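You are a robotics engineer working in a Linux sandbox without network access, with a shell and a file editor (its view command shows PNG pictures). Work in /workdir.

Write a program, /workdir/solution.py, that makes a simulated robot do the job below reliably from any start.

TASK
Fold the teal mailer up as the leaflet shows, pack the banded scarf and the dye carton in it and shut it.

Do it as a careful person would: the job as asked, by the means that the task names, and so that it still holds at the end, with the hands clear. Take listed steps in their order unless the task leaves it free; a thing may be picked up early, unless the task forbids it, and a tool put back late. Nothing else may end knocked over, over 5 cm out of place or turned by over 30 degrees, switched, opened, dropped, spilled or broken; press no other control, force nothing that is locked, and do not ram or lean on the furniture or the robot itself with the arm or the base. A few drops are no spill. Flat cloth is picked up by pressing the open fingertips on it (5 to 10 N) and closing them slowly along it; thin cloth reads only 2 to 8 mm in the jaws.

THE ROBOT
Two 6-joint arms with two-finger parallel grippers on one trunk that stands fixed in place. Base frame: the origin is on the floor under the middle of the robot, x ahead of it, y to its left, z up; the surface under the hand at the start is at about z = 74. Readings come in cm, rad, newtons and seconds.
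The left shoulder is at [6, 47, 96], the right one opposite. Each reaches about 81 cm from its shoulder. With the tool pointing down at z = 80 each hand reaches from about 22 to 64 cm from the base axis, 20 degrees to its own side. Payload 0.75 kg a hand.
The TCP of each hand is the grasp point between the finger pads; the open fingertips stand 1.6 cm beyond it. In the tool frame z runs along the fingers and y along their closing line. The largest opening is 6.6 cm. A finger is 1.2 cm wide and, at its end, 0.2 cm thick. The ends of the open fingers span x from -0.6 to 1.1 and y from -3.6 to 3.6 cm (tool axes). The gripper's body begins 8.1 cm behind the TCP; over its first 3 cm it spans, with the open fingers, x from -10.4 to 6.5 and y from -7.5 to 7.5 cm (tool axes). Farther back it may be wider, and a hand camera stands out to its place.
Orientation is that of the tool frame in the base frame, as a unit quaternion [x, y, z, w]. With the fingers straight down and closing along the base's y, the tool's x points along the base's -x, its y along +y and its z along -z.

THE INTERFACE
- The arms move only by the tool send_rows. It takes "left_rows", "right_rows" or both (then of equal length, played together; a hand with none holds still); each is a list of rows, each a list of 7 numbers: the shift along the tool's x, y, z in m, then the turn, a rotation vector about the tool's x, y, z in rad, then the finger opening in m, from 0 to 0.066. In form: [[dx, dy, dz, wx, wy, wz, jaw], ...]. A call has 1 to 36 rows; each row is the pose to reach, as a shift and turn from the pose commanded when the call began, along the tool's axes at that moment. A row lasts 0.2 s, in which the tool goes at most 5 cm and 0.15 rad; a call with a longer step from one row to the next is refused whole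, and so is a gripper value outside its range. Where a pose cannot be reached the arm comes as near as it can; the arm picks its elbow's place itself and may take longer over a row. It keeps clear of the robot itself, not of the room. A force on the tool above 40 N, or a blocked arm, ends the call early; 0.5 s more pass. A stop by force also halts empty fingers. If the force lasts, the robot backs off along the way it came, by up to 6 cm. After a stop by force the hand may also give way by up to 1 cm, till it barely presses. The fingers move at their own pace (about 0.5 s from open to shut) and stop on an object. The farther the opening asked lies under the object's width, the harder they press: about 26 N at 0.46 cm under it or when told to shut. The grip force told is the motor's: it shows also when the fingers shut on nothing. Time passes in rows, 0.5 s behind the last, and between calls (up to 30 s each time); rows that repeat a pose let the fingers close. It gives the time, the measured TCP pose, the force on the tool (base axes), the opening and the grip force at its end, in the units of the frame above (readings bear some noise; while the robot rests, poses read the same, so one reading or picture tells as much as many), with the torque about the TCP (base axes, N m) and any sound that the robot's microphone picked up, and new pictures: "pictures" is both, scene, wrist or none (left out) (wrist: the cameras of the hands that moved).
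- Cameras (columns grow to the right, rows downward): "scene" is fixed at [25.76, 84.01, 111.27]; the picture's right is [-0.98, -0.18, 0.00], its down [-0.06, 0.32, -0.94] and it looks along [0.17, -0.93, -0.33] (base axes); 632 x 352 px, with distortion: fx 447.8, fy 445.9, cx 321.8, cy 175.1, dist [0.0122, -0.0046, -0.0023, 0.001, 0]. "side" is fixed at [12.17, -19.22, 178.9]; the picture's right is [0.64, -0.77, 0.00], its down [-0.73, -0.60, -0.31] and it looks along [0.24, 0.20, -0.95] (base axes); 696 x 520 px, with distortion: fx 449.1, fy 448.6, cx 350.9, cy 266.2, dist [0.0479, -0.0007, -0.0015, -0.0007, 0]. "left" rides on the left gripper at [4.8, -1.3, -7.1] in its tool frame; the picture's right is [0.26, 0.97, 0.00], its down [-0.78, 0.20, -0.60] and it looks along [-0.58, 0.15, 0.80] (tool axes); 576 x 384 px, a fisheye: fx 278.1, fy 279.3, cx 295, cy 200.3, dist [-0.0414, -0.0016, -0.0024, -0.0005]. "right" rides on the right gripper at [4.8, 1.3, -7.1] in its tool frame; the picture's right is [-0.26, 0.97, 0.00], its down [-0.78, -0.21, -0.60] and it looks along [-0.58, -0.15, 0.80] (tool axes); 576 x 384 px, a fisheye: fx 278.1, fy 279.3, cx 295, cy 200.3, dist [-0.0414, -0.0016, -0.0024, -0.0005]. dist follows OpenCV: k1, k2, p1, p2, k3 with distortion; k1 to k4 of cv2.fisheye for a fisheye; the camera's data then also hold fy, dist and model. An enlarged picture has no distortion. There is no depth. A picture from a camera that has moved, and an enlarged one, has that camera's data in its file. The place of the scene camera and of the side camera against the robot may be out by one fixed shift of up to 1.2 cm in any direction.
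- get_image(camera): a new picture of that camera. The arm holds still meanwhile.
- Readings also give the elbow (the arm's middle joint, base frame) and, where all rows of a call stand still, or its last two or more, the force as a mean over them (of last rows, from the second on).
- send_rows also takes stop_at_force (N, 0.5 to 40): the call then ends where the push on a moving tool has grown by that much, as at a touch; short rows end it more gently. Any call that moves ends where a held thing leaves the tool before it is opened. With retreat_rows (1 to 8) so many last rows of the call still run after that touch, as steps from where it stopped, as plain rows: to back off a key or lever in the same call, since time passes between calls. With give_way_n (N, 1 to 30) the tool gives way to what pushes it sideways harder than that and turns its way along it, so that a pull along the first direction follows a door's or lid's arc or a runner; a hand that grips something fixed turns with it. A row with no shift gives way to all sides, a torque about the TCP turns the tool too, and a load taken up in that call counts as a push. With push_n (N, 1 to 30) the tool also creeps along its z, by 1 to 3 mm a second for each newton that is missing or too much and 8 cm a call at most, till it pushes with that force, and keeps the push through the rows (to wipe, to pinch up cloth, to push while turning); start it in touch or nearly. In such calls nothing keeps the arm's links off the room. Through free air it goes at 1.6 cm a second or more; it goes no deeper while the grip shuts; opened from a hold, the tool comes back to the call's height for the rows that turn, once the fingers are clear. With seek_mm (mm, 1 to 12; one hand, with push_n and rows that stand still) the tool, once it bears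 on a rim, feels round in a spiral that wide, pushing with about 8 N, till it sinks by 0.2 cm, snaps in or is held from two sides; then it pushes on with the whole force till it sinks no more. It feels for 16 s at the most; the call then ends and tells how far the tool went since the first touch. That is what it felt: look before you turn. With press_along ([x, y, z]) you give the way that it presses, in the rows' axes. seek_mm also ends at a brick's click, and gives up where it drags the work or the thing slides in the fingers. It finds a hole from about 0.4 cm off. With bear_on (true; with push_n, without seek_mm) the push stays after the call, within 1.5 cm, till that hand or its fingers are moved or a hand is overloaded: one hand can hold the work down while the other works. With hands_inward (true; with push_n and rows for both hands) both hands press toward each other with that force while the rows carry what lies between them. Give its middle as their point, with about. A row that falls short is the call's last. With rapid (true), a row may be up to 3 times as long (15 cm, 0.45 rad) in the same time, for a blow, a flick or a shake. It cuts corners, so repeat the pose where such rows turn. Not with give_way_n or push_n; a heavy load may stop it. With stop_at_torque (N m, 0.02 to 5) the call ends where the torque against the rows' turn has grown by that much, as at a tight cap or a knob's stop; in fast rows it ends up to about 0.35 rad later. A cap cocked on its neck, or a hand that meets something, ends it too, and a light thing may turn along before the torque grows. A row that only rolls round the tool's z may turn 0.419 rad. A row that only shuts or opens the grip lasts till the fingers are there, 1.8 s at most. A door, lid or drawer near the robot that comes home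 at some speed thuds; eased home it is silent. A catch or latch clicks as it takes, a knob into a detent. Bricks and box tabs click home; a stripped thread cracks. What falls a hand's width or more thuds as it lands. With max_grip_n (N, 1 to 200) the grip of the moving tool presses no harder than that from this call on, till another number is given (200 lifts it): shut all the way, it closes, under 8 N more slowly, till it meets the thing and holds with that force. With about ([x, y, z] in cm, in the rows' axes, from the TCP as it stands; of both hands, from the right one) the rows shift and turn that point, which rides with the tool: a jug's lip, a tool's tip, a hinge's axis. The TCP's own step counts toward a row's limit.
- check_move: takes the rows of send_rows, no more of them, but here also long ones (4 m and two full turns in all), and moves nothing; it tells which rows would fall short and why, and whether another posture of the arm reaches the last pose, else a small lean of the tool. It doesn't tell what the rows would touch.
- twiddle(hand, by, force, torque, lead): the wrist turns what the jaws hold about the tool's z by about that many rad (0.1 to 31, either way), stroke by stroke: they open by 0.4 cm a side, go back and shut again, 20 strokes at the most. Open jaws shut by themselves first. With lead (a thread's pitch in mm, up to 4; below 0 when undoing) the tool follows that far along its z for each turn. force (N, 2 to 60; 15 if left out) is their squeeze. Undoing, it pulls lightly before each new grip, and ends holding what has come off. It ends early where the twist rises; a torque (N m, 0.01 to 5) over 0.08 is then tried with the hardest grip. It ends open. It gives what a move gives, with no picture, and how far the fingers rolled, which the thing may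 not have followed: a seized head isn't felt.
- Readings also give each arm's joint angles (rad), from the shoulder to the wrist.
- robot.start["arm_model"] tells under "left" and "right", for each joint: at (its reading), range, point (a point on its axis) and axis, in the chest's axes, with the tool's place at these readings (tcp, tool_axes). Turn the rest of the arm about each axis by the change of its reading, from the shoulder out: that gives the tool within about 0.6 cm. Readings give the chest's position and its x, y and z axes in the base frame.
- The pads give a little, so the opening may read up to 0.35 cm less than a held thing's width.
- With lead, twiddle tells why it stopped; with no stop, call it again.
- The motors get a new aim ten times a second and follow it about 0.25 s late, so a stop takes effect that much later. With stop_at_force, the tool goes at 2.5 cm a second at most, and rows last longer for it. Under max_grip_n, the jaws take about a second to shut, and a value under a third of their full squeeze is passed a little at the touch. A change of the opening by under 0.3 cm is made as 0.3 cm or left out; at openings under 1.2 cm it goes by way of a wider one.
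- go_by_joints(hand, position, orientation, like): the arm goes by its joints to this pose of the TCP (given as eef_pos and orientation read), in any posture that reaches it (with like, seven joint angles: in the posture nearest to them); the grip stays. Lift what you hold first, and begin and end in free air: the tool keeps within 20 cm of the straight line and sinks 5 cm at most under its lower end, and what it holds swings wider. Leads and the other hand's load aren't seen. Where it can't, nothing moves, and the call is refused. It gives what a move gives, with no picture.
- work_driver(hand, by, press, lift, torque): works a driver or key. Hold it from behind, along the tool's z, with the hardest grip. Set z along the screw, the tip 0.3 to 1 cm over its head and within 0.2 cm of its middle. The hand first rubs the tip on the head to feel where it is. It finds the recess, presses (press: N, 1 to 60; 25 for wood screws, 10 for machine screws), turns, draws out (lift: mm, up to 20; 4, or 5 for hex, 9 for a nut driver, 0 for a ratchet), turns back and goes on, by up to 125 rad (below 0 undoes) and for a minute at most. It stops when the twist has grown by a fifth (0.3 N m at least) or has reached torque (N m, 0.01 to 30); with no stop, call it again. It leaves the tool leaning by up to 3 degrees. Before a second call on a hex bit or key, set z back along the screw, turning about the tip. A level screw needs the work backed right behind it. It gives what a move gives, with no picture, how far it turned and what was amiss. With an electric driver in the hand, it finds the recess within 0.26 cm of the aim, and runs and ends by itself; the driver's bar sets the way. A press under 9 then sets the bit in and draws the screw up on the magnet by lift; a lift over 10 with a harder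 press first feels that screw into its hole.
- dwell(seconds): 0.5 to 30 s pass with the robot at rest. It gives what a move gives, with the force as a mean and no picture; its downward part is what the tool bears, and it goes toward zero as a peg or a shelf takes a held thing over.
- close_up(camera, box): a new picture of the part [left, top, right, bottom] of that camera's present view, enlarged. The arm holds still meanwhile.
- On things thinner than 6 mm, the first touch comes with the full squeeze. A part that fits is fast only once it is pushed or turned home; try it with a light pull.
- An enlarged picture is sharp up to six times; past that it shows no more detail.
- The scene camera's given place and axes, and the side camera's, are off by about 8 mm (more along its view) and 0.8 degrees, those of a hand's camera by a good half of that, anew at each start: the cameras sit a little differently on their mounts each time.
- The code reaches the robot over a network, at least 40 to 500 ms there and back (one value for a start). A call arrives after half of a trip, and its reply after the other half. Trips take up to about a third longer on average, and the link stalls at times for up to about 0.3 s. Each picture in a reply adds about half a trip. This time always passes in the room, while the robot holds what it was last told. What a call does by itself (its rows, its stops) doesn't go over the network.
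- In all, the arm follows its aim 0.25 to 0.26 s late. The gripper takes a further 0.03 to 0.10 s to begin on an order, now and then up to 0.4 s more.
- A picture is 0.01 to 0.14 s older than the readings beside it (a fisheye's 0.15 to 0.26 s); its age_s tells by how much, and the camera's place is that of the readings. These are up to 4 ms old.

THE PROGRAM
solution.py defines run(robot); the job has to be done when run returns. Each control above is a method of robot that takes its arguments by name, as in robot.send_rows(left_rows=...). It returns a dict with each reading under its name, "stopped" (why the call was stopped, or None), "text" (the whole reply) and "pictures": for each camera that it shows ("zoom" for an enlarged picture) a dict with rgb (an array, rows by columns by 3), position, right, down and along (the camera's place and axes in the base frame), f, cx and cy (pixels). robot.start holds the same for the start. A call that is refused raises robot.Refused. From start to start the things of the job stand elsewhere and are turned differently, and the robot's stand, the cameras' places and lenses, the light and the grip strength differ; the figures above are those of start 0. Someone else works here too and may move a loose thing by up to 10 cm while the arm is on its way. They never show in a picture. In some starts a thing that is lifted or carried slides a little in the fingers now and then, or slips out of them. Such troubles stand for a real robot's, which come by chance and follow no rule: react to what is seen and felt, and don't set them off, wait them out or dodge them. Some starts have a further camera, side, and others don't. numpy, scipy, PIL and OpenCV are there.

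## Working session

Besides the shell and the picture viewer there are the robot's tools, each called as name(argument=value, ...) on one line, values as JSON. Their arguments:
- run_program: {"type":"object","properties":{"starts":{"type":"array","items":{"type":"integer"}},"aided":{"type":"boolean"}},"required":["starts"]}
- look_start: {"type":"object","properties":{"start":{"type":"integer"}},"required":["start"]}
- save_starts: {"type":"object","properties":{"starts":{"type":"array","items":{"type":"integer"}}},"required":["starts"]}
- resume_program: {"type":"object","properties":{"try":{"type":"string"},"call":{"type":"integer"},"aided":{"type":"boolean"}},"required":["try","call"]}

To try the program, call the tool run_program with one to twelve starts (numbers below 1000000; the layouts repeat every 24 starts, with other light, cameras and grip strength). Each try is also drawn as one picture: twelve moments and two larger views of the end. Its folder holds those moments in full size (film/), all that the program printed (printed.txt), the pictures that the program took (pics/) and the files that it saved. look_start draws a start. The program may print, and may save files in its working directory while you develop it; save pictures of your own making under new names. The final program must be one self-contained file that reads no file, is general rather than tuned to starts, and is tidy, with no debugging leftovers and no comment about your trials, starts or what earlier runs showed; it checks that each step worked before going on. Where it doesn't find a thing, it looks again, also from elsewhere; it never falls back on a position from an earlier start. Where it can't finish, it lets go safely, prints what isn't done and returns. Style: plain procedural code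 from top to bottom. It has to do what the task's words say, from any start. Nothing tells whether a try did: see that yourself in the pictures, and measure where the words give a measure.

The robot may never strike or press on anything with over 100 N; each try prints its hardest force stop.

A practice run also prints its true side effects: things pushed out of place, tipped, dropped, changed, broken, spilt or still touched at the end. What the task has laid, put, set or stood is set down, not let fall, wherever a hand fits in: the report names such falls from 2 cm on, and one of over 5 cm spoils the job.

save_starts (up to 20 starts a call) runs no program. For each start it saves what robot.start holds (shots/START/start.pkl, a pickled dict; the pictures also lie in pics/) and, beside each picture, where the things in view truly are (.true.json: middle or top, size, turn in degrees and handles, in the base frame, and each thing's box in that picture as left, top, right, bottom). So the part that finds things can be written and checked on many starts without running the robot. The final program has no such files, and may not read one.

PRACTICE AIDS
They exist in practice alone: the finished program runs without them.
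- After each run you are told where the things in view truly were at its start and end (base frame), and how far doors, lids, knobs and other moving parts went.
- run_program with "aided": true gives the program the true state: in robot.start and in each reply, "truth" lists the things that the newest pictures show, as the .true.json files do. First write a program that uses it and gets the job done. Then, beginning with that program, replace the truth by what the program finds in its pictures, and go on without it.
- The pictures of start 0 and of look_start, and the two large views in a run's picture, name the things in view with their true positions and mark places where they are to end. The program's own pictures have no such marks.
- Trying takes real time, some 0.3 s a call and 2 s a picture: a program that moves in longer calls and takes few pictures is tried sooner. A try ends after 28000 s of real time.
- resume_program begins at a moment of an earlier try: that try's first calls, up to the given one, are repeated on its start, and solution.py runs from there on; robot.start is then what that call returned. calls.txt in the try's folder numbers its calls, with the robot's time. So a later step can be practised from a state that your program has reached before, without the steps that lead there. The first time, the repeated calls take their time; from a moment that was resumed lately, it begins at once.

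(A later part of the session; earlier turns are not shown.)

```bash
cd /workdir; cat src/f_fold.py
```

```text
# ---------------------------------------------------------------- poses in the mailer's frame
# Every pose is written for the left hand and the mailer's left side. The right hand takes its mirror image.

def leaning(azimuth, tilt, housing):
    """Tool axes: the fingers point toward azimuth, tilted from straight down; the housing faces its own azimuth."""
    a = np.radians(azimuth)
    return about([np.sin(a), -np.cos(a), 0], tilt) @ about(UP, housing) @ np.diag([-1.0, 1, -1])


def spot(hand, point, lean, jaw, finger=0, force=(0, 0, 0)):
    """The pose with a fingertip (finger 0: the middle of both) at point. The lean may also be given as tool axes."""
    rot = lean if np.ndim(lean) == 2 else leaning(*lean)
    p = np.asarray(point, float) - rot @ fingertip(jaw, finger)
    flip, axes = np.array([-SIDE[hand], 1, 1]), mailer_axes()
    return Pose(in_world(p * flip), axes @ (rot * flip[:, None] * flip[[1, 0, 2]]), jaw, axes @ (np.array(force) * flip),
                finger * flip[0])


def flap_frame(hand, name, angle):
    """A panel's turn and shift when it is folded to angle; a dict gives the angles of several creases."""
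    angles = {key: W.angle[key.replace("left", hand)] for key in PANELS}
    return panel_frames({**angles, **(angle if isinstance(angle, dict) else {name: angle})})[name]


def flap_point(hand, name, angle, along, radius, gap=0.1):
    """The point that lies radius from a flap's crease and gap off its outer face."""
    _, point, direction, _ = PANELS[name]
    rot, shift = flap_frame(hand, name, angle)
    return rot @ ([*point, -gap] + radius * np.cross(UP, [*direction, 0]) + along * np.abs([*direction, 0])) + shift


def on_flap(hand, name, angle, along, radius, lean, jaw, finger=0, push=0, bear=0, gap=0.1):
    """A fingertip on the outer face of a flap: it pushes the flap on, and bears toward its crease."""
    force = flap_frame(hand, name, angle)[0] @ (push * UP - bear * np.cross(UP, [*PANELS[name][2], 0]))
    return spot(hand, flap_point(hand, name, angle, along, radius, gap), lean, jaw, finger, force)


def shifted(pose, shift):
    return pose._replace(p=pose.p + shift)


def present(hand, jaw=None):
    arm = W.arm[hand]
    return Pose(*arm.goal, arm.jaw if jaw is None else jaw)


def carried(pose, goal):
    """The pose that a hand has when the mailer, and the hand with it, has gone to goal."""
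    swing = mailer_axes(goal) @ mailer_axes().T
    return pose._replace(p=in_world(in_mailer(pose.p), goal), rot=swing @ pose.rot, force=swing @ pose.force)


def viewpoint(hand, point, lean):
    """A pose to look from. It follows the mailer as far as the arms reach well."""
    return carried(spot(hand, point, lean, OPEN), np.clip(W.pose, (34, 3, np.radians(-100)), (39, 21, np.radians(-75))))


def home(hand):
    """Beside the mailer and above it, with the camera on it."""
    return viewpoint(hand, (-18, -1, 18), (0, 8, 0))


def look(*hands, changed=()):
    """Brings the mailer's pose and crease angles up to date. The changed creases may stand at any angle."""
    fly(**{hand: [home(hand)] for hand in hands})
    cams = pictures(*hands)
    track(cams, changed)
    for hand, cam in zip(hands, cams):
        if hand + " wing" in changed and W.angle[hand + " wing"] < UPRIGHT:      # the far camera tends to read it low
            track([cam], changed)
    return cams


def look_while_held(hand, changed=()):
    """A look with the free hand, once the other holds the mailer. It must still be where that hand went for it."""
    before = W.pose
    look(hand, changed=changed)
    if np.abs(pose_change(W.pose, before) * [1, 1, 15]).max() > 1.5:
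        raise Blocked("the mailer has moved")


def go(hand, *poses, **options):
    play({hand: poses}, **options)


def wait(seconds):
    take_readings(W.robot.dwell(seconds=seconds))


# ---------------------------------------------------------------- holding the mailer still

def hold(hand, place, lean, jaw=0.0, force=10, height=0.4, way=()):
    """Presses the mailer on the table with the fingertips; less hard where the arm is stiff, and leaning more far out."""
    def at(z, down=0):
        return spot(hand, (*place, height + z), (lean[0], tilt, lean[2]), jaw, force=(0, 0, -down))
    for tilt in lean[1] + np.arange(0, 13, 3):
        if posture(W.arm[hand], at(0))[0][1] < np.radians(63):
            break
    fly(**{hand: [*way, at(9), at(2)]})
    go(hand, at(0.5), speed=0.7, free=True)
    go(hand, at(0), at(0, force / 2), speed=0.4)
    go(hand, at(0, force * np.interp(np.linalg.norm(W.reply[hand + "_force"]), (16, 27), (1, 0.5))), speed=0.4)


def hold_side_flap(hand):
    hold(hand, (-18, 0), (-30, 27, 150), OPEN, 9)


def hold_side_wall(hand, force=7, inward=1.0):
    """Presses on the side wall's top; farther inward if the fingers slide off it."""
    for more in (0, 0.6, 1.2):
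        hold(hand, (inward + more - 9, -2.5), (0, 54, 180), 4.0, force, 7.0, [spot(hand, (-19, -2, 17), (0, 30, 150), 4.0)])
        if tool_pose(hand)[0][2] > W.arm[hand].goal[0][2] - 0.8:
            return
        let_go(hand)
    raise Blocked("the fingers slide off the side wall")


def let_go(hand, height=9):
    go(hand, present(hand), shifted(present(hand), UP), speed=1)
    go(hand, shifted(present(hand), (height - 1) * UP), free=True)


def at_front_wall(hand, x, y, z, jaw, down=0):
    return spot(hand, (x, y, z), (0, 32, 180), jaw, force=(0, 0, -down))


def pinch_front_wall(hand, down=5):
    fly(**{hand: [at_front_wall(hand, -15, -6, 16, 3.5), at_front_wall(hand, -5.5, -5.8, 8.5, 3.5)]})
    go(hand, at_front_wall(hand, -3.6, -5.65, 4, 3.5), speed=1, free=True)
    go(hand, at_front_wall(hand, -3.6, -5.65, 4, 0), speed=0.1, hold=3)
    go(hand, at_front_wall(hand, -3.6, -5.65, 4, 0, down), speed=0.5)


def free_front_wall(hand):
    go(hand, present(hand), speed=1)
    go(hand, present(hand, 3.5), hold=2)
    go(hand, at_front_wall(hand, -5.5, -5.8, 8.5, 3.5), at_front_wall(hand, -15, -6, 16, 3.5), free=True)


# ---------------------------------------------------------------- front wall, back wall and ears

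def lift_edge(hand, name, along, radius, lean, finger, arc):
    """Sets an open finger on the table beside a low flap, bears against the flap's edge and leads it up the arc."""
    def beside(gap, height, down=0, bear=0, angle=0):
        angles = {**dict.fromkeys(PANELS, 0), name: angle}
        pose = on_flap(hand, name, angles, along, radius + gap, lean, 6.0, finger, bear=bear, gap=-height)
        return pose._replace(force=pose.force - down * UP)

    def deeper(pose):
        return shifted(pose, rise * pose.rot[:, 2])
    rise = np.clip(flap_point(hand, name, {}, along, radius, 0)[2], 0.15, 1.5)
    fly(**{hand: [beside(0.7, 8), beside(0.7, 2.5)]})
    for down, bear in ((2, 6), (3, 7.5), (1, 6), (4, 8)):
        go(hand, beside(0.7, 0.6), speed=0.7, free=True)
        go(hand, beside(0.7, 0, down), beside(0, 0, down), beside(0, 0, down / 2, bear), speed=0.15)
        go(hand, beside(0, 0, 0, bear), deeper(beside(0, 0, 0, bear, 13 + np.degrees(rise / radius))), speed=0.3)
        if W.reply[hand + "_finger_force"] > 1.2:
            go(hand, *map(deeper, arc), speed=0.5, hold=8)
            break
        go(hand, beside(0.7, 5), beside(0.7, 2), speed=1)
    if W.reply[hand + "_finger_force"] < 0.4:
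        raise Blocked("the finger slips off the flap's edge")


def loosen_ear(wall):
    """Bends the left ear of a flat wall up, so that a finger can get under it."""
    name, lean = f"left {wall} ear", (0, 5, 90)
    y, place, grip = {"back": (8.3, 4.5, (20, 30, 90)), "front": (-8.0, -4.5, (8, 26, 40))}[wall]
    hold("right", (-6.5, place), grip)
    look_while_held("left")
    arc = [on_flap("left", name, a, y, 5.17, lean, 6.0, 1, bear=b, gap=0) for a, b in ((22, 5.5), (38, 4.5))]
    lift_edge("left", name, y, 5.17, lean, 1, arc)
    go("left", *[on_flap("left", name, a, y, r, lean, 6.0, 1, gap=0) for a, r in ((38, 5.5), (30, 6.5), (40, 9))], speed=1)
    let_go("right")


def raise_wall(wall):
    """Slides a finger under the loosened ear and on under the wall, and swings the wall up."""
    place, grip, lean, track, arc = {
        "back": ((-4.5, 0.3), (52, 37, 25), (-15, 57, 75), ((-15.2, 9.5), (-13.5, 9.8), (-9.6, 10.4)),
                 ((10, -8, 5.0, (-12, 56, 68)), (25, -7.3, 5.4, (-8, 62, 60)), (45, -7, 5.6, (-11, 79, 35)),
                  (70, -7, 5.6, (-13, 79, 14)), (85, -7, 5.6, (-14, 76, 7)), (100, -7, 5.6, (-14, 73, 0)))),
        "front": ((-4.3, -0.4), (0, 31, 15), (-12, 57, 80), ((-15.2, -9.3), (-13.5, -9.5), (-9.6, -10.1)),
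                  ((11, -8.3, 4.7, (-12, 59, 85)), (25, -7.6, 4.9, (-12, 65, 88)), (42, -7.3, 5.1, (-8, 70, 92)),
                   (65, -7.3, 5.2, (-2, 70, 95)), (88, -7.3, 5.2, (5, 65, 95))))}[wall]
    hold("right", place, grip)
    look_while_held("left", [f"left {wall} ear"])
    start, y = track[0], track[0][1]
    fly(left=[spot("left", (-18, y, 9), (0, 25, 80), OPEN, 1), spot("left", (-16, y, 1.7), lean, OPEN, 1)])
    go("left", spot("left", (*start, 0.5), lean, OPEN, 1), speed=0.6, free=True)
    go("left", *[spot("left", (*point, 0.42), lean, OPEN, 1) for point in track[1:]], speed=0.7)
    poses = [on_flap("left", wall, a, x, r, way, OPEN, 1) for a, x, r, way in arc]
    go("left", *poses, speed=1.2, hold=10)
    go("left", *poses[:1:-1], on_flap("left", wall, 36, -19, 5.6, arc[2][3], OPEN, 1), speed=1.5)
    fly(left=[spot("left", (-20, y / 2, 13), (0, 45, 50), OPEN)])
    let_go("right", 12)


def crease_front_wall():
    """Folds the half-raised front wall far inward and holds it there, so that it springs back to upright."""
    def at_edge(angle, tilt, push=1):
        pose = on_flap("left", "front", angle, -2.6, 6.2, (90, tilt, 0), 6.0, -1, push)
        return shifted(pose, 1.3 * pose.rot[:, 2])

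    def on_face(angle, radius, push=0, bear=0):
        return on_flap("left", "front", angle, -2.6, radius, (90, 20, 0), 6.0, -1, push, bear)
    hold_side_flap("right")
    look_while_held("left")
    angle = W.angle["front"]
    before = shifted(at_edge(angle, 9, 0), -0.9 * mailer_axes()[:, 1])
    fly(left=[shifted(before, 6 * UP), before])
    go("left", *[at_edge(a, t) for a, t in ((angle, 9), (55, 15), (70, 20)) if a >= angle],
       *[on_face(*k) for k in ((85, 5.0, 2, 0), (105, 5.0, 2, 1), (125, 5.1, 3, 2), (140, 5.2, 3, 1), (150, 5.2, 3, 1))],
       speed=0.8)
    wait(SETTING)
    go("left", *[on_face(a, 5.3) for a in (145, 130, 110, 90, 78)], spot("left", (-2.6, -8, 11), (90, 20, 0), 6.0, -1), speed=1.5)
    let_go("right")


def behind_back_wall(hand, angle, x, push=0, bear=0):
    lean = [np.interp(angle, (45, 70, 90, 110, 150), k) for k in ((-10, -25, -40, -60, -68), (68, 76, 70, 60, 58),
                                                                  (48, 5, -28, -58, -62))]
    return on_flap(hand, "back", angle, x, np.interp(angle, (50, 120, 158), (5.8, 5.0, 5.6)), lean, OPEN, 1, push, bear)


def crease_back_wall():
    """Folds the half-raised back wall far inward and holds it there, so that it springs back to upright."""
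    hold_side_flap("right")
    look_while_held("left")
    angle = min(W.angle["back"] + 1.2 * min(W.angle["left back ear"], 0), 75) - 8      # clear behind the ear's tip
    fly(left=[spot("left", (-20, 3, 13), (0, 45, 35), OPEN), behind_back_wall("left", angle, -19)])
    go("left", behind_back_wall("left", angle, -7.3), speed=2)
    go("left", *[behind_back_wall("left", a, -7.3, push, bear)
                 for a, push, bear in ((70, 1, 0), (90, 1, 1), (110, 2, 2), (130, 2, 2), (145, 3, 1), (158, 3, 1))], speed=1)
    wait(2.5 * SETTING)
    go("left", *[behind_back_wall("left", a, -7.3) for a in (150, 130, 110, 90, 70)], behind_back_wall("left", 70, -19),
       speed=1.5)
    fly(left=[spot("left", (-20, 3, 13), (0, 45, 10), OPEN)])
    let_go("right")


def fold_ear(hand, wall):
    """Pushes an ear of a raised wall far inward and holds it there, so that it springs back to square."""
    name, y = f"left {wall} ear", {"back": 7.6, "front": -7.6}[wall]
    leans = {"back": ((5, 50, 90), (8, 51, 95), (14, 54, 105)), "front": ((0, 45, 110), (0, 45, 110), (-14, 52, 120))}[wall]

    def at(angle, radius=None, push=0, upright=None):
        lean = [np.interp(angle, (45, 80, 163), k) for k in zip(*leans)]
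        angles = {name: angle, wall: upright or min(W.angle[wall], 88)}
        return on_flap(hand, name, angles, y, radius or np.interp(angle, (0, 145), (4.55, 4.3)), lean, 0, push=push, gap=0.2)
    hold_side_flap(OTHER[hand])
    look_while_held(hand)
    start = min(W.angle[f"{hand} {wall} ear"], 40)
    fly(**{hand: [spot(hand, (-18, y * 0.6, 9), leans[0], 0), shifted(at(start - 14, 7.5), 1.5 * UP), at(start - 14, 7.5)]})
    go(hand, at(start - 25), speed=1, free=True)
    go(hand, *[at(a, push=1) for a in (start + 15, 55, 80)], *[at(a, push=1, upright=88) for a in (120, 145, 163)], speed=1)
    wait(SETTING)
    go(hand, *[at(a, upright=90) for a in (145, 120, 80)], spot(hand, (-13, y * 0.2, 5), leans[0], 0),
       spot(hand, (-17, 0, 11), leans[0], 0), speed=1.5)
    let_go(OTHER[hand])


def straighten_walls():
    """Pushes the back and the front wall upright again after the work on their ears."""
    def behind(angle, x):
        lean = [np.interp(angle, (60, 75, 91), k) for k in ((-15, -20, -25), (70, 72, 72), (30, 15, 0))]
        return on_flap("right", "back", angle, x, 5.0, lean, OPEN, 1)
    hold_side_flap("left")
    look_while_held("right")
    if W.angle["back"] < UPRIGHT:
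        start = W.angle["back"] - 10
        fly(right=[spot("right", (-20, 5, 11), (0, 50, 50), OPEN, 1), behind(start, -19)])
        go("right", behind(start, -7.3), speed=2, free=True)
        go("right", behind(80, -7.3), behind(93, -7.3), speed=0.7, hold=20)
        go("right", behind(75, -7.3), behind(75, -19), spot("right", (-20, 2, 11), (0, 50, 50), OPEN, 1), speed=1.5)
    if W.angle["front"] < UPRIGHT:
        lean = (60, 22, 0)
        outside = on_flap("right", "front", W.angle["front"] - 12, -4.5, 5.0, lean, 5.0, -1)
        fly(right=[spot("right", (-14, -7, 13), lean, 5.0, -1), shifted(outside, 5 * UP), outside])
        go("right", on_flap("right", "front", 95, -4.5, 5.0, lean, 5.0, -1), speed=0.7, hold=5)
        go("right", outside, shifted(outside, 5 * UP), spot("right", (-14, -7, 13), lean, 5.0, -1), speed=1.5)
    let_go("left")


# ---------------------------------------------------------------- the side walls

ROLL_AT = -0.8


def curl(outer, top, inner):
    return {"left outer": outer, "left top": top, "left inner": inner}


def across(tilt):
    """The lean with the jaws across the side wall, tilted outward."""
    return np.degrees(np.arctan2(6, tilt)), np.hypot(6, tilt), -90


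def at_flap_end(hand, angles, depth, lean, jaw, finger, bear=0, out=0):
    pose = on_flap(hand, "left inner", curl(*angles), ROLL_AT, 6.0 + out, lean, jaw, finger, bear=bear, gap=0)
    return shifted(pose, -depth * UP)


def loosen_side(hand):
    """Bends the end of a flat side flap up, so that a finger can get under it."""
    lean = (0, 20, -85)
    arc = [at_flap_end(hand, (0, top, inner), 0, (0, tilt, -85), 6.0, -1, bear)
           for top, inner, tilt, bear in ((12, 14, 8, 5.5), (13, 32, 14, 5), (13, 47, 18, 4.5))]
    lift_edge(hand, "left inner", ROLL_AT, 6.0, (0, 5, -85), -1, arc)
    go(hand, at_flap_end(hand, (0, 13, 44), 0, lean, 6.0, -1, out=0.5), at_flap_end(hand, (0, 10, 35), 0, lean, 6.0, -1, out=1.6),
       spot(hand, (-23.3, ROLL_AT, 3), lean, 6.0, -1), speed=1)


def raise_side(hand):
    """Gets the shut fingers under the loosened side flap, swings it up and lets it spring back half way."""
    lean = (0, 20, -85)

    def under(angles, jaw):
        return on_flap(hand, "left inner", curl(*angles), ROLL_AT, 4.4, lean, jaw, 1)
    go(hand, spot(hand, (-23.3, ROLL_AT, 3), lean, 0, -1), hold=2)
    go(hand, spot(hand, (-22.8, ROLL_AT, 0.6), lean, 0, 1), speed=0.7, free=True)
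    go(hand, spot(hand, (-22.1, ROLL_AT, 0.6), lean, 0, 1),
       *[at_flap_end(hand, a, depth, lean, 0, 1) for a, depth in (((2, 8, 30), 2.3), ((20, 8, 33), 2.0), ((45, 8, 33), 1.7))],
       speed=0.6)
    go(hand, under((62, 7, 30), 3), under((82, 7, 30), 5.5), speed=1, hold=3)
    go(hand, under((60, 3, 25), 5.5), *[at_flap_end(hand, a, depth, lean, 5.5, 1)
                                        for a, depth in (((45, 0, 19), 1.5), ((33, 0, 19), 1.0), ((33, 0, 19), -3))],
       speed=1.2, free=True)


def roll_side(hand):
    """Pushes the half-raised side flap upright, and breaks its top crease over the ears."""
    lean = (*across(18)[:2], -85)

    def pressing(angles, radius, inward, down, jaw):
        return spot(hand, flap_point(hand, "left inner", curl(*angles), ROLL_AT, radius), lean, jaw, 1, (inward, 0, -down))
    rest = [W.angle[f"{hand} {part}"] for part in ("outer", "top", "inner")]
    rest[0] -= 8
    fly(**{hand: [at_flap_end(hand, rest, -3, lean, 5.5, 1)]})
    go(hand, at_flap_end(hand, rest, 4.0, lean, 5.5, 1), speed=1.2, free=True)
    go(hand, at_flap_end(hand, (45, 3, 24), 4.4, lean, 5.5, 1),
       *[on_flap(hand, "left inner", curl(a, 5, 25), ROLL_AT, 0.6, lean, 5.5, 1) for a in (62, 78, 90)], speed=0.7)
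    go(hand, pressing((91, 20, 35), 0.5, 3, 1, 5.5), pressing((91, 55, 30), 0.4, 3, 3, 4), pressing((91, 90, 30), 0.2, 1, 6, 3),
       pressing((91, 90, 30), 0.2, 1, 9, 3), speed=0.3, hold=6)
    go(hand, pressing((91, 90, 35), 0.8, 0, 2, 2.0), pressing((91, 90, 50), 1.4, 0, 2, 1.7), speed=0.3)


def push_up_side(hand):
    """Pushes a side flap upright whose top crease is already broken, with the inner finger on the flap's end."""
    def over(angles, radius, jaw):
        return spot(hand, flap_point(hand, "left inner", curl(*angles), ROLL_AT, radius), across(25), jaw, 1)
    outer, top, _ = rest = [W.angle[name] for name in side_flap(hand)]
    fly(**{hand: [shifted(over(rest, 4.8, OPEN), 4 * UP)]})
    go(hand, over(rest, 4.8, OPEN), over((outer, top, 174 - outer - top), 4.8, OPEN), over((70, 62, 56), 4.0, 4.4),
       over((88, 78, 42), 3.4, 3.4), speed=0.5)


def squeeze_side(hand, clicks, rolled_in):
    """Squeezes the outer and the inner wall together, then draws the inner one down with a light grip till both tabs click."""
    def astride(angles, outer, inner):
        a = flap_point(hand, "left outer", curl(*angles), ROLL_AT, outer)
        b = flap_point(hand, "left inner", curl(*angles), ROLL_AT, inner)
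        tilt = np.degrees(np.arctan2((b - a)[2], (b - a)[0]))
        return spot(hand, b, across(tilt), min(np.linalg.norm(b - a) - 0.2, OPEN), 1)

    def at(z, jaw, down=0):
        return spot(hand, (max(jaw, 1) / 2 - 9.5, ROLL_AT, z), across(0), jaw, force=(0, 0, -down))
    if rolled_in:
        fly(**{hand: [spot(hand, (x, ROLL_AT, z), across(0), 3.2) for x, z in ((-18, 12), (-9, 10), (-9, 8))]})
        go(hand, spot(hand, (-9, ROLL_AT, 2.1), across(0), 3.2), speed=1, free=True)
    else:
        go(hand, astride((90, 88, 45), 3.0, 3.2), astride((90, 88, 55), 2.0, 4.6), speed=0.5)
    for tries, (low, grip) in enumerate(((1.6, 12), (1.3, 15), (1.6, 9), (1.1, 12), (1.4, 17))):
        if tries or not rolled_in:
            go(hand, at(low + 0.2, 2.6), at(low, 2.0), at(low + 0.2, 1.4), at(low + 0.5, 0.5), speed=0.2, hold=2)
        go(hand, at(low + 0.5, 1.3), at(2.5, 1.3), speed=0.4, hold=2)
        go(hand, at(2.5, 0), hold=6, max_grip_n=grip)
        go(hand, at(0.9, 0, 5), at(0.9, 0, 5), at(0.9, 0, 5), at(1.3, 0), speed=0.3)
        go(hand, spot(hand, (-9, ROLL_AT, 1.5), across(0), 2.5), hold=3, max_grip_n=200)
        if W.clicks >= clicks:
            break
    go(hand, spot(hand, (-9, ROLL_AT, 8.5), across(0), 2.5), speed=2, free=True)


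def press_side(hand):
    """Presses on the side wall's top, so that its tabs sink all the way into their slots."""
    W.angle.update(dict.fromkeys(side_flap(hand), 90))
    go(hand, *[spot(hand, (-8.9, ROLL_AT, z), across(5), 0) for z in (8.5, 8, 7.3)], speed=0.5, free=True)
    go(hand, *[spot(hand, (-8.9, ROLL_AT, 6.6), across(5), 0, force=(0, 0, -down)) for down in (0, 8)], speed=0.3, hold=3)


def lift_side(hand):
    pinch_front_wall(OTHER[hand])
    look_while_held(hand)
    if sum(W.angle[name] for name in side_flap(hand)) < 15:
        loosen_side(hand)
    else:
        fly(**{hand: [spot(hand, (-23.3, ROLL_AT, z), (0, 20, -85), 0, -1) for z in (9, 3)]})
    raise_side(hand)
    fly(**{hand: [home(hand)]})
    free_front_wall(OTHER[hand])


def latch_side(hand, clicks):
    pinch_front_wall(OTHER[hand])
    look_while_held(hand)
    outer, top, inner = (W.angle[name] for name in side_flap(hand))
    rolled_in = outer + top + inner > 215
    if not rolled_in:
        (roll_side if top + inner < 60 else push_up_side)(hand)
    squeeze_side(hand, clicks, rolled_in)
    if W.clicks >= clicks:
        press_side(hand)
    let_go(hand, 7)
    fly(**{hand: [home(hand)]})
    free_front_wall(OTHER[hand])


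# ---------------------------------------------------------------- wings, tuck flap and lid

def fold_wing(hand):
    """Pinches a wing from above, turns it far inward and holds it there, so that it springs back to square."""
    def at(angle, jaw, above=0):
        rot, shift = flap_frame(hand, "left wing", {"left wing": angle, "lid": 90 - W.angle["back"]})
        return spot(hand, rot @ [-12.4, 19.5 + above, HALF] + shift, rot @ [[-1, 0, 0], [0, 0, -1], [0, -1, 0]], jaw)
    hold_side_wall(OTHER[hand])
    look_while_held(hand)
    start = W.angle[hand + " wing"]
    fly(**{hand: [at(start, 5, 4)]})
    go(hand, at(start, 5), speed=1, free=True)
    go(hand, at(start, 0), hold=2)
    go(hand, *[at(a, 0) for a in np.linspace(start, 155, 11)], speed=1)
    wait(2 * SETTING)
    go(hand, *[at(a, 0) for a in (135, 120, 105, 96)], speed=1.5)
    go(hand, at(96, 3), hold=2)
    go(hand, at(96, 3, 4), spot(hand, (-18, -1, 19), (0, 0, 80), 3), free=True)
    let_go(OTHER[hand])


def fold_tuck():
    """Pinches the tuck flap from above and turns it forward."""
    def at(angle, jaw, back=0, lid=0):
        rot = about([1, 0, 0], angle + lid) @ leaning(0, 25, 0)
        point = flap_point("left", "tuck", {"back": 90, "lid": lid, "tuck": angle}, -3, 4.0, -HALF)
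        return spot("left", point - back * rot[:, 2], rot, jaw)
    hold_side_wall("right")
    look_while_held("left")
    start = W.angle["tuck"]
    fly(left=[spot("left", (-14, 0, 26), (0, 15, 0), 5), at(start, 5, 4)])
    go("left", at(start, 5), speed=1, free=True)
    go("left", at(start, 0), hold=2)
    go("left", *[at(a, 0, 0, -a / 10) for a in np.linspace(start, 100, 6)[1:]], speed=1)
    wait(SETTING)
    go("left", at(80, 0), at(66, 0), speed=1.5)
    go("left", at(66, 3), hold=2)
    go("left", at(66, 3, 4), free=True)
    fly(left=[spot("left", (-16, -4, 22), (50, 40, 0), OPEN)])
    let_go("right")


def shut_lid():
    """With one finger on the tuck flap and one on the lid, leads the flap in behind the front wall; presses the lid down."""
    def point(name, radius, lid, tuck):
        return flap_point("left", name, {"back": 90, "lid": lid, "tuck": tuck}, -3, radius, 0.05)

    def on_tuck(lid, tuck, tilt, jaw, above=0):
        return spot("left", point("tuck", 3.4, lid, tuck) + above * UP, (90, tilt, 0), jaw, -1)

    def on_lid(lid, tilt, jaw, down=0):
        return spot("left", point("lid", 7.9, lid, 90), (90, tilt, 0), jaw, 1, (0, 0, -down))
    hold_side_wall("right", 6, 0.05)
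    look_while_held("left")
    lid, tuck = W.angle["back"] + W.angle["lid"] - 90, W.angle["tuck"]
    fly(left=[spot("left", (-14, -2, 25), (0, 8, 0), 5, -1), on_tuck(lid, tuck, 0, 5, 4)])
    go("left", on_tuck(lid, tuck, 0, 5, 0.6), speed=1, free=True)
    go("left", on_tuck(lid, tuck, 0, 5), on_tuck(lid, max(tuck, 75), 0, 5),
       *[on_tuck(max(lid, k[0]), *k[1:]) for k in ((10, 95, 0, 5), (20, 110, 0, 3.5), (35, 118, 5, 3.6), (50, 118, 18, 3.7),
                                                   (60, 118, 26, 3.8), (70, 116, 30, 4.2))], speed=0.5)
    go("left", on_lid(73, 25, 5.5), on_lid(80, 15, 6), on_lid(90, 10, 6, 3), on_lid(90, 10, 6, 8), speed=0.4)
    wait(SETTING)
    let_go("left", 8)
    let_go("right")


def press_lid():
    """Presses a lid home that stands ajar with its tuck flap inside."""
    hold("left", (-2, -3), (90, 10, 0), force=8, height=6.4)
    wait(SETTING)
    let_go("left")
```

```bash
cd /workdir; python3 lg.py 092_start116 737 800 right 2>&1 | cut -c1-220 | head -80; cat src/g_stage.py | head -160
```

```text
737                                    r at [17.8  0.4 17.9] miss [ 3.8  0.3 11.9] F [-7  8 -2] g 6.43/0.1 q [ 47  21  85   3  67 -47]
738 fly:296 anchor:255                 r at [17.6  0.1 17.9] miss [ 0.  -0.  -0.1] F [-8  7 -2] g 6.43/0.1 q [ 47  21  86   3  67 -47]
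739 fly:296 anchor:255                 r at [17.7  0.2 17.9] miss [ 0.1  0.  -0.1] F [ 0  1 -1] g 6.43/0.1 q [ 47  21  86   3  67 -47]
740 look:808 fly:297                   r at [18.  -1.  17.9] miss [ 0.   0.  -0.1] F [-9  9  1] g 6.43/0.2 q [ 48  19  89   3  65 -45]
741 look:809 pictures:517              r at [18.1 -1.  17.8] miss [ 0.1 -0.  -0.2] F [-9 10 -1] g 6.43/0.1 q [ 48  19  89   3  65 -44]
751 pinch_front_wall:872 fly:297       r at [18.2 -2.3 17.9] miss [ 0.  -0.1 -0.1] F [-5  6  0] g 6.43/0.0 q [ 48  19  89   3  65 -44]
752 latch_side:1149 pinch_front_wall:873 r at [18.2 -2.3 18. ] miss [ 0.  -0.1  0. ] F [-6  5 -1] g 6.43/0.1 q [ 48  19  89   3  65 -44]
754 latch_side:1149 pinch_front_wall:874 r at [18.3 -2.3 17.9] miss [ 0.1 -0.1 -0.1] F [-5  6 -1] g 6.43/0.1 q [ 48  19  89   3  65 -44]
755 latch_side:1149 pinch_front_wall:875 r at [18.3 -2.3 17.9] miss [ 0.1 -0.1 -0.1] F [-5  5 -1] g 6.43/0.0 q [ 48  19  89   3  65 -44]
756 look:808 fly:297                   r at [18.1 -1.1 18. ] miss [ 0.1 -0.1  0. ] F [ 9 -9 -2] g 6.43/0.1 q [ 47  21  86   3  66 -47]
757 look:809 pictures:517              r at [18.  -1.1 18. ] miss [ 0.  -0.1 -0. ] F [  8 -10  -3] g 6.43/0.0 q [ 47  21  86   4  67 -47]
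762 squeeze_side:1113 fly:297          r at [ 9.4 -1.2  7.8] miss [ 0.4 -0.4 -0.2] F [ 5 -4  2] g 3.23/0.1 q [  58   41   72   -9   63 -121]
763 latch_side:1155 squeeze_side:1114  r at [ 9.  -0.9  1.9] miss [-0.  -0.1 -0.2] F [-2  1  4] g 3.23/0.0 q [  58   47   72   -9   57 -121]
765 latch_side:1155 squeeze_side:1120  r at [ 9.  -0.9  2.1] miss [ 0.1 -0.1 -0.4] F [-3  3 -6] g 1.35/0.8 q [  58   47   72   -9   57 -121]
767 latch_side:1155 squeeze_side:1121  r at [ 9.1 -0.9  2.1] miss [ 0.1 -0.1 -0.4] F [-9  7 -1] g 0.85/13.9 q [  58   47   72   -9   56 -121]
770 latch_side:1155 squeeze_side:1122  r at [ 9.2 -0.8  1.4] miss [0.2 0.  0.1] F [1 0 1] g 0.85/14.2 q [  58   48   72   -9   56 -121]
772 latch_side:1155 squeeze_side:1123  r at [ 9.1 -0.8  1.6] miss [ 0.1 -0.   0.1] F [-3  2 -4] g 2.46/0.0 q [  58   48   72   -9   56 -121]
773 latch_side:1155 squeeze_side:1126  r at [ 8.9 -1.   8.2] miss [-0.1 -0.2 -0.3] F [ 1 -1 -6] g 2.46/0.1 q [  58   41   70   -8   64 -122]
774 latch_side:1157 press_side:1132    r at [ 9.  -0.6  7.3] miss [ 0.1  0.2 -0. ] F [-3  2  4] g 0.0/25.5 q [  56   40   76   -5   56 -125]
778 latch_side:1157 press_side:1133    r at [ 8.8 -0.7  6.6] miss [-0.1  0.1  0. ] F [-8  4 23] g 0.0/26.2 q [  57   40   76   -5   54 -124]
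779 latch_side:1158 let_go:863         r at [ 9.1 -0.8  7.5] miss [ 0.2  0.  -0.1] F [ 2 -1 -6] g 0.0/25.8 q [  56   39   75   -5   57 -125]
780 latch_side:1158 let_go:864         r at [ 9.1 -0.8 13.5] miss [ 0.2  0.  -0.1] F [ 1 -1 -6] g 0.0/25.6 q [  56   35   71   -5   65 -125]
784 latch_side:1159 fly:297            r at [18.  -1.1 18.1] miss [ 0.  -0.1  0.1] F [-9  9 -1] g 6.58/0.0 q [ 47  21  85   3  67 -48]
785 latch_side:1160 free_front_wall:879 r at [18.1 -1.1 18.1] miss [ 0.1 -0.1  0.1] F [-6  7 -2] g 6.58/0.1 q [ 47  21  85   3  67 -48]
786 latch_side:1160 free_front_wall:880 r at [18.1 -1.2 18.1] miss [ 0.1 -0.2  0.1] F [-6  6 -2] g 6.58/0.1 q [ 47  21  85   3  67 -48]
788 latch_side:1160 free_front_wall:881 r at [18.2 -1.1 18.2] miss [ 0.2 -0.1  0.2] F [-6  6 -2] g 6.58/0.0 q [ 47  21  85   3  67 -48]
794 look:808 fly:297                   r at [18.2 -1.1 18.3] miss [ 0.2 -0.1  0.3] F [-3  2 -3] g 6.58/0.0 q [ 47  21  85   3  67 -48]
795 look:809 pictures:517              r at [18.2 -1.1 18.3] miss [ 0.2 -0.1  0.3] F [-3  2 -2] g 6.58/0.1 q [ 47  21  85   3  67 -48]
# ---------------------------------------------------------------- getting ready, and keeping the mailer in reach

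VIEWS = (((-14, 2, 14), (30, 5, 90)), ((-10, -2, 9), (-20, 25, 40)), ((-14, 2, 8), (90, 25, 30)), ((-13, -3, 9), (-35, 28, -20)),
         ((-13, -2, 7), (-20, 30, 70)), ((-13, 2, 7), (30, 10, 10)), ((-14, 0, 6), (100, 20, 80)))
CELLS = np.stack(np.meshgrid(np.arange(0, 80, 0.25), np.arange(-70, 70, 0.25), indexing="ij"), -1)


def overhead(x, y, height, tilt=0, facing=0):
    """A pose in the base frame, with the open fingertips at x, y and the camera facing that azimuth."""
    rot = leaning(facing, tilt, facing)
    return Pose(np.array([x, y, TABLE + height]) - rot @ fingertip(OPEN, 0), rot, OPEN)


def find_blank():
    """Looks over the table from several places until the flat blank is in view."""
    for left, right in ((24, -12), (38, -2), (8, -28)):
        fly(left=[overhead(36, left, 26, -5, -50)], right=[overhead(36, right, 26, -5, 50)])
        W.pose, score = search_pose(pictures(*HANDS))
        for hand in HANDS:
            fit_mount(hand)
        if score > 0.45:
            return
    raise Stuck("the teal mailer is not to be seen")


def calibrate(views):
    """Learns the joints' offsets and the blank's pose from views of the blank; begins again if they disagree."""
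    for _ in range(3):
        seen = []
        for point, lean in views:
            fly(**{hand: [viewpoint(hand, point, lean)] for hand in HANDS})
            seen += filter(None, map(sight_blank, HANDS, pictures(*HANDS)))
            counts = [sum(view[0] == hand for view in seen) for hand in HANDS]
            error = fit_arms(seen) if min(counts) else np.inf
        if min(counts) >= 2 and error < 0.25:
            return
        find_blank()
    raise Stuck("the hands cannot be placed against the mailer")


def survey(*places):
    """Pictures of the table from above, with the right hand at each of these y and the left hand beside it."""
    cams = []
    for y in places:
        fly(left=[overhead(33, y + 44, 26, -10)], right=[overhead(33, y, 26, -10)])
        cams += pictures(*HANDS)
    return cams


def map_table(cams):
    """For each cell of the table, how far it is to the nearest thing other than the mailer."""
    votes = np.zeros(CELLS.shape[:2])
    for cam in cams:
        taken = np.where(np.logical_or(*colours(cam)), -1.0, cam["rgb"].max(2) > 70)
        votes += pick(taken, project(cam, np.dstack([CELLS, np.full(votes.shape, TABLE + 0.6)])))
    beside = (np.abs(in_mailer(np.dstack([CELLS, votes]))[..., :2]) > (10, 7)).any(2)
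    things = cv2.morphologyEx(np.uint8((votes > 0) & (CELLS[..., 0] > 27) & beside), cv2.MORPH_OPEN, np.ones((5, 5)))
    things = cv2.morphologyEx(things, cv2.MORPH_CLOSE, np.ones((17, 17)))
    W.room = (cv2.distanceTransform(1 - things, cv2.DIST_L2, 5) - cv2.distanceTransform(things, cv2.DIST_L2, 5)) / 4


def crowding(points, pose, margin=1.2):
    """How far the worst of these points of the mailer's frame comes nearer than margin to other things."""
    return max(0, margin - sample(W.room, 4 * (in_world(points, pose)[:, :2] - CELLS[0, 0])[:, ::-1]).min())


def footprint():
    """Points along the edges of the mailer's panels that are low enough to meet things on the table."""
    points = folded({name: np.vstack([np.linspace([*a, 0], [*b, 0], 8) for a, b in zip(p[3], p[3][1:] + p[3][:1])])
                     for name, p in PANELS.items()}, W.angle)
    return points[points[:, 2] < 3.2]


def best_stage(yaw, points, least_y):
    """The pose of the mailer nearest to where both hands work best, with the table free at these points of its frame."""
    poses = [np.array([x, y, np.radians(yaw + d)]) for x in (36.5, 35.5) for y in range(max(6, least_y), 23) for d in (0, -5, 5)]
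    return min(poses, key=lambda p: 10 * crowding(points, p) + p[1] + abs(p[0] - 36.5) + 0.6 * abs(np.degrees(p[2]) - yaw))


def next_leg(goal):
    """The end of the first straight slide on a way to goal that keeps clear of other things."""
    points, change = footprint(), pose_change(goal, W.pose)
    margin = 2.5 - crowding(points, goal, 2.5)

    def cost(via):
        legs = np.vstack([np.linspace(W.pose, via, 8)[1:], np.linspace(via, W.pose + change, 8)[1:]])
        detour = np.linalg.norm((via - W.pose) * [1, 1, 15]) + np.linalg.norm((W.pose + change - via) * [1, 1, 15])
        return sum(crowding(points, pose, margin) ** 2 for pose in legs) + 0.3 * detour + 1.5 * (via != W.pose + change).any()
    vias = [W.pose + change] + [np.array([x, y, W.pose[2] + part * change[2]]) for x in range(31, 42, 2) for y in range(6, 27, 3)
                                for part in (0, 0.5, 1)]
    step = min((via for via in vias if np.abs((via - W.pose) * [1, 1, 15]).max() > 0.7), key=cost) - W.pose
    return W.pose + step / np.ceil(abs(step[2]) / 0.6 + 1e-9)


def drag_blank(goal):
    """Presses the fingertips of both hands on panels that lie flat, and slides the mailer to goal."""
    if max(W.angle.values()) < 20:
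        points = np.vstack([SURFACE[name] for name in PANELS if name.endswith(("inner", "ear", "wing", "tuck"))])
    else:
        points = np.array([(s * x, 0, HALF) for s in (-1, 1) for x in (17.5, 19, 20.5)])
    places = {}
    for hand in HANDS:
        ideal = 37, (W.pose[1] + goal[1]) / 2 - 21 * SIDE[hand]
        misses = [np.linalg.norm(in_world(points, pose)[:, :2] - ideal, axis=1) for pose in (W.pose, goal)]
        places[hand] = points[np.maximum(*misses).argmin()]

    def at(hand, pose, height, down=0, pull=0):
        point = in_world([*places[hand][:2], 0.4 + height], pose)
        way = in_world(places[hand], goal) - in_world(places[hand])
        dx, dy, _ = point - W.arm[hand].point[0]
        away = np.degrees(np.arctan2(dy, dx))
        rot = leaning(away, np.clip(np.hypot(dx, dy) - 36, 0, 35), away)
        return Pose(point - rot @ fingertip(0, 0), rot, 0, pull * way / max(np.linalg.norm(way), 0.5) - down * UP)
    fly(**{hand: [at(hand, W.pose, 10), at(hand, W.pose, 2)] for hand in HANDS})
    play({hand: [at(hand, W.pose, 0.5)] for hand in HANDS}, speed=0.7, free=True)
    play({hand: [at(hand, W.pose, 0), at(hand, W.pose, 0, 4)] for hand in HANDS}, speed=0.4)
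    play({hand: [at(hand, pose, 0, 4, 2.5) for pose in np.linspace(W.pose, goal, 5)[[0, 0, 1, 2, 3, 4]]] for hand in HANDS},
         speed=0.45, hold=2, push_n=8, press_along=unit(sum(-arm.goal[1][2] for arm in W.arm.values())).tolist())
    for arm in W.arm.values():
        arm.lost = True
    play({hand: [at(hand, goal, 0), at(hand, goal, 3)] for hand in HANDS}, speed=1.5)
    play({hand: [at(hand, goal, 12)] for hand in HANDS})
    W.pose = goal


def slide_box(goal):
    """Takes the box by its front wall and slides it to goal."""
    hand = "left" if W.pose[1] + goal[1] > 16 else "right"
    pinch_front_wall(hand, 0)
    go(hand, *[carried(present(hand), pose) for pose in np.linspace(W.pose, goal, 5)[1:]], speed=0.8, spin=0.04, hold=2)
    W.pose = goal
    free_front_wall(hand)


def stage(yaw, reach, slack=(1.8, 2.2, 0.11), least_y=0):
    """Slides the mailer to where the next step can be done, with the table free to reach cm on its right.

    After a slide that got less than half way, the next aims beyond the goal, and in the end a rougher place will do."""
    lag = np.zeros(3)
    for tries in range(10):
        points = np.vstack([footprint(), [(reach, y, 0) for y in range(-7, 8)], [(reach - 3, y, 0) for y in range(-12, 13)]])
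        start, goal, ease = W.pose, best_stage(yaw, points, least_y), max(1, tries / 4)
        if ((np.abs(pose_change(goal, start)) / ease < slack).all() and least_y - ease < start[1] < 22 + ease
                and crowding(points, start) < crowding(points, goal) + 0.9 * ease):
            return
        flat = max(W.angle[hand + " outer"] + W.angle[hand + " inner"] for hand in HANDS) < 12
        step = next_leg(goal) - start
        step += np.clip(lag, np.minimum(step, 0), np.maximum(step, 0))
        try:
            (drag_blank if flat else slide_box)(start + step)
        except Blocked:
            back_off()
        look(*HANDS)
        lag = np.clip(step - 2 * pose_change(W.pose, start), (-1.5, -1.5, -0.06), (1.5, 1.5, 0.06))
    raise Stuck("the mailer does not slide into reach")
```

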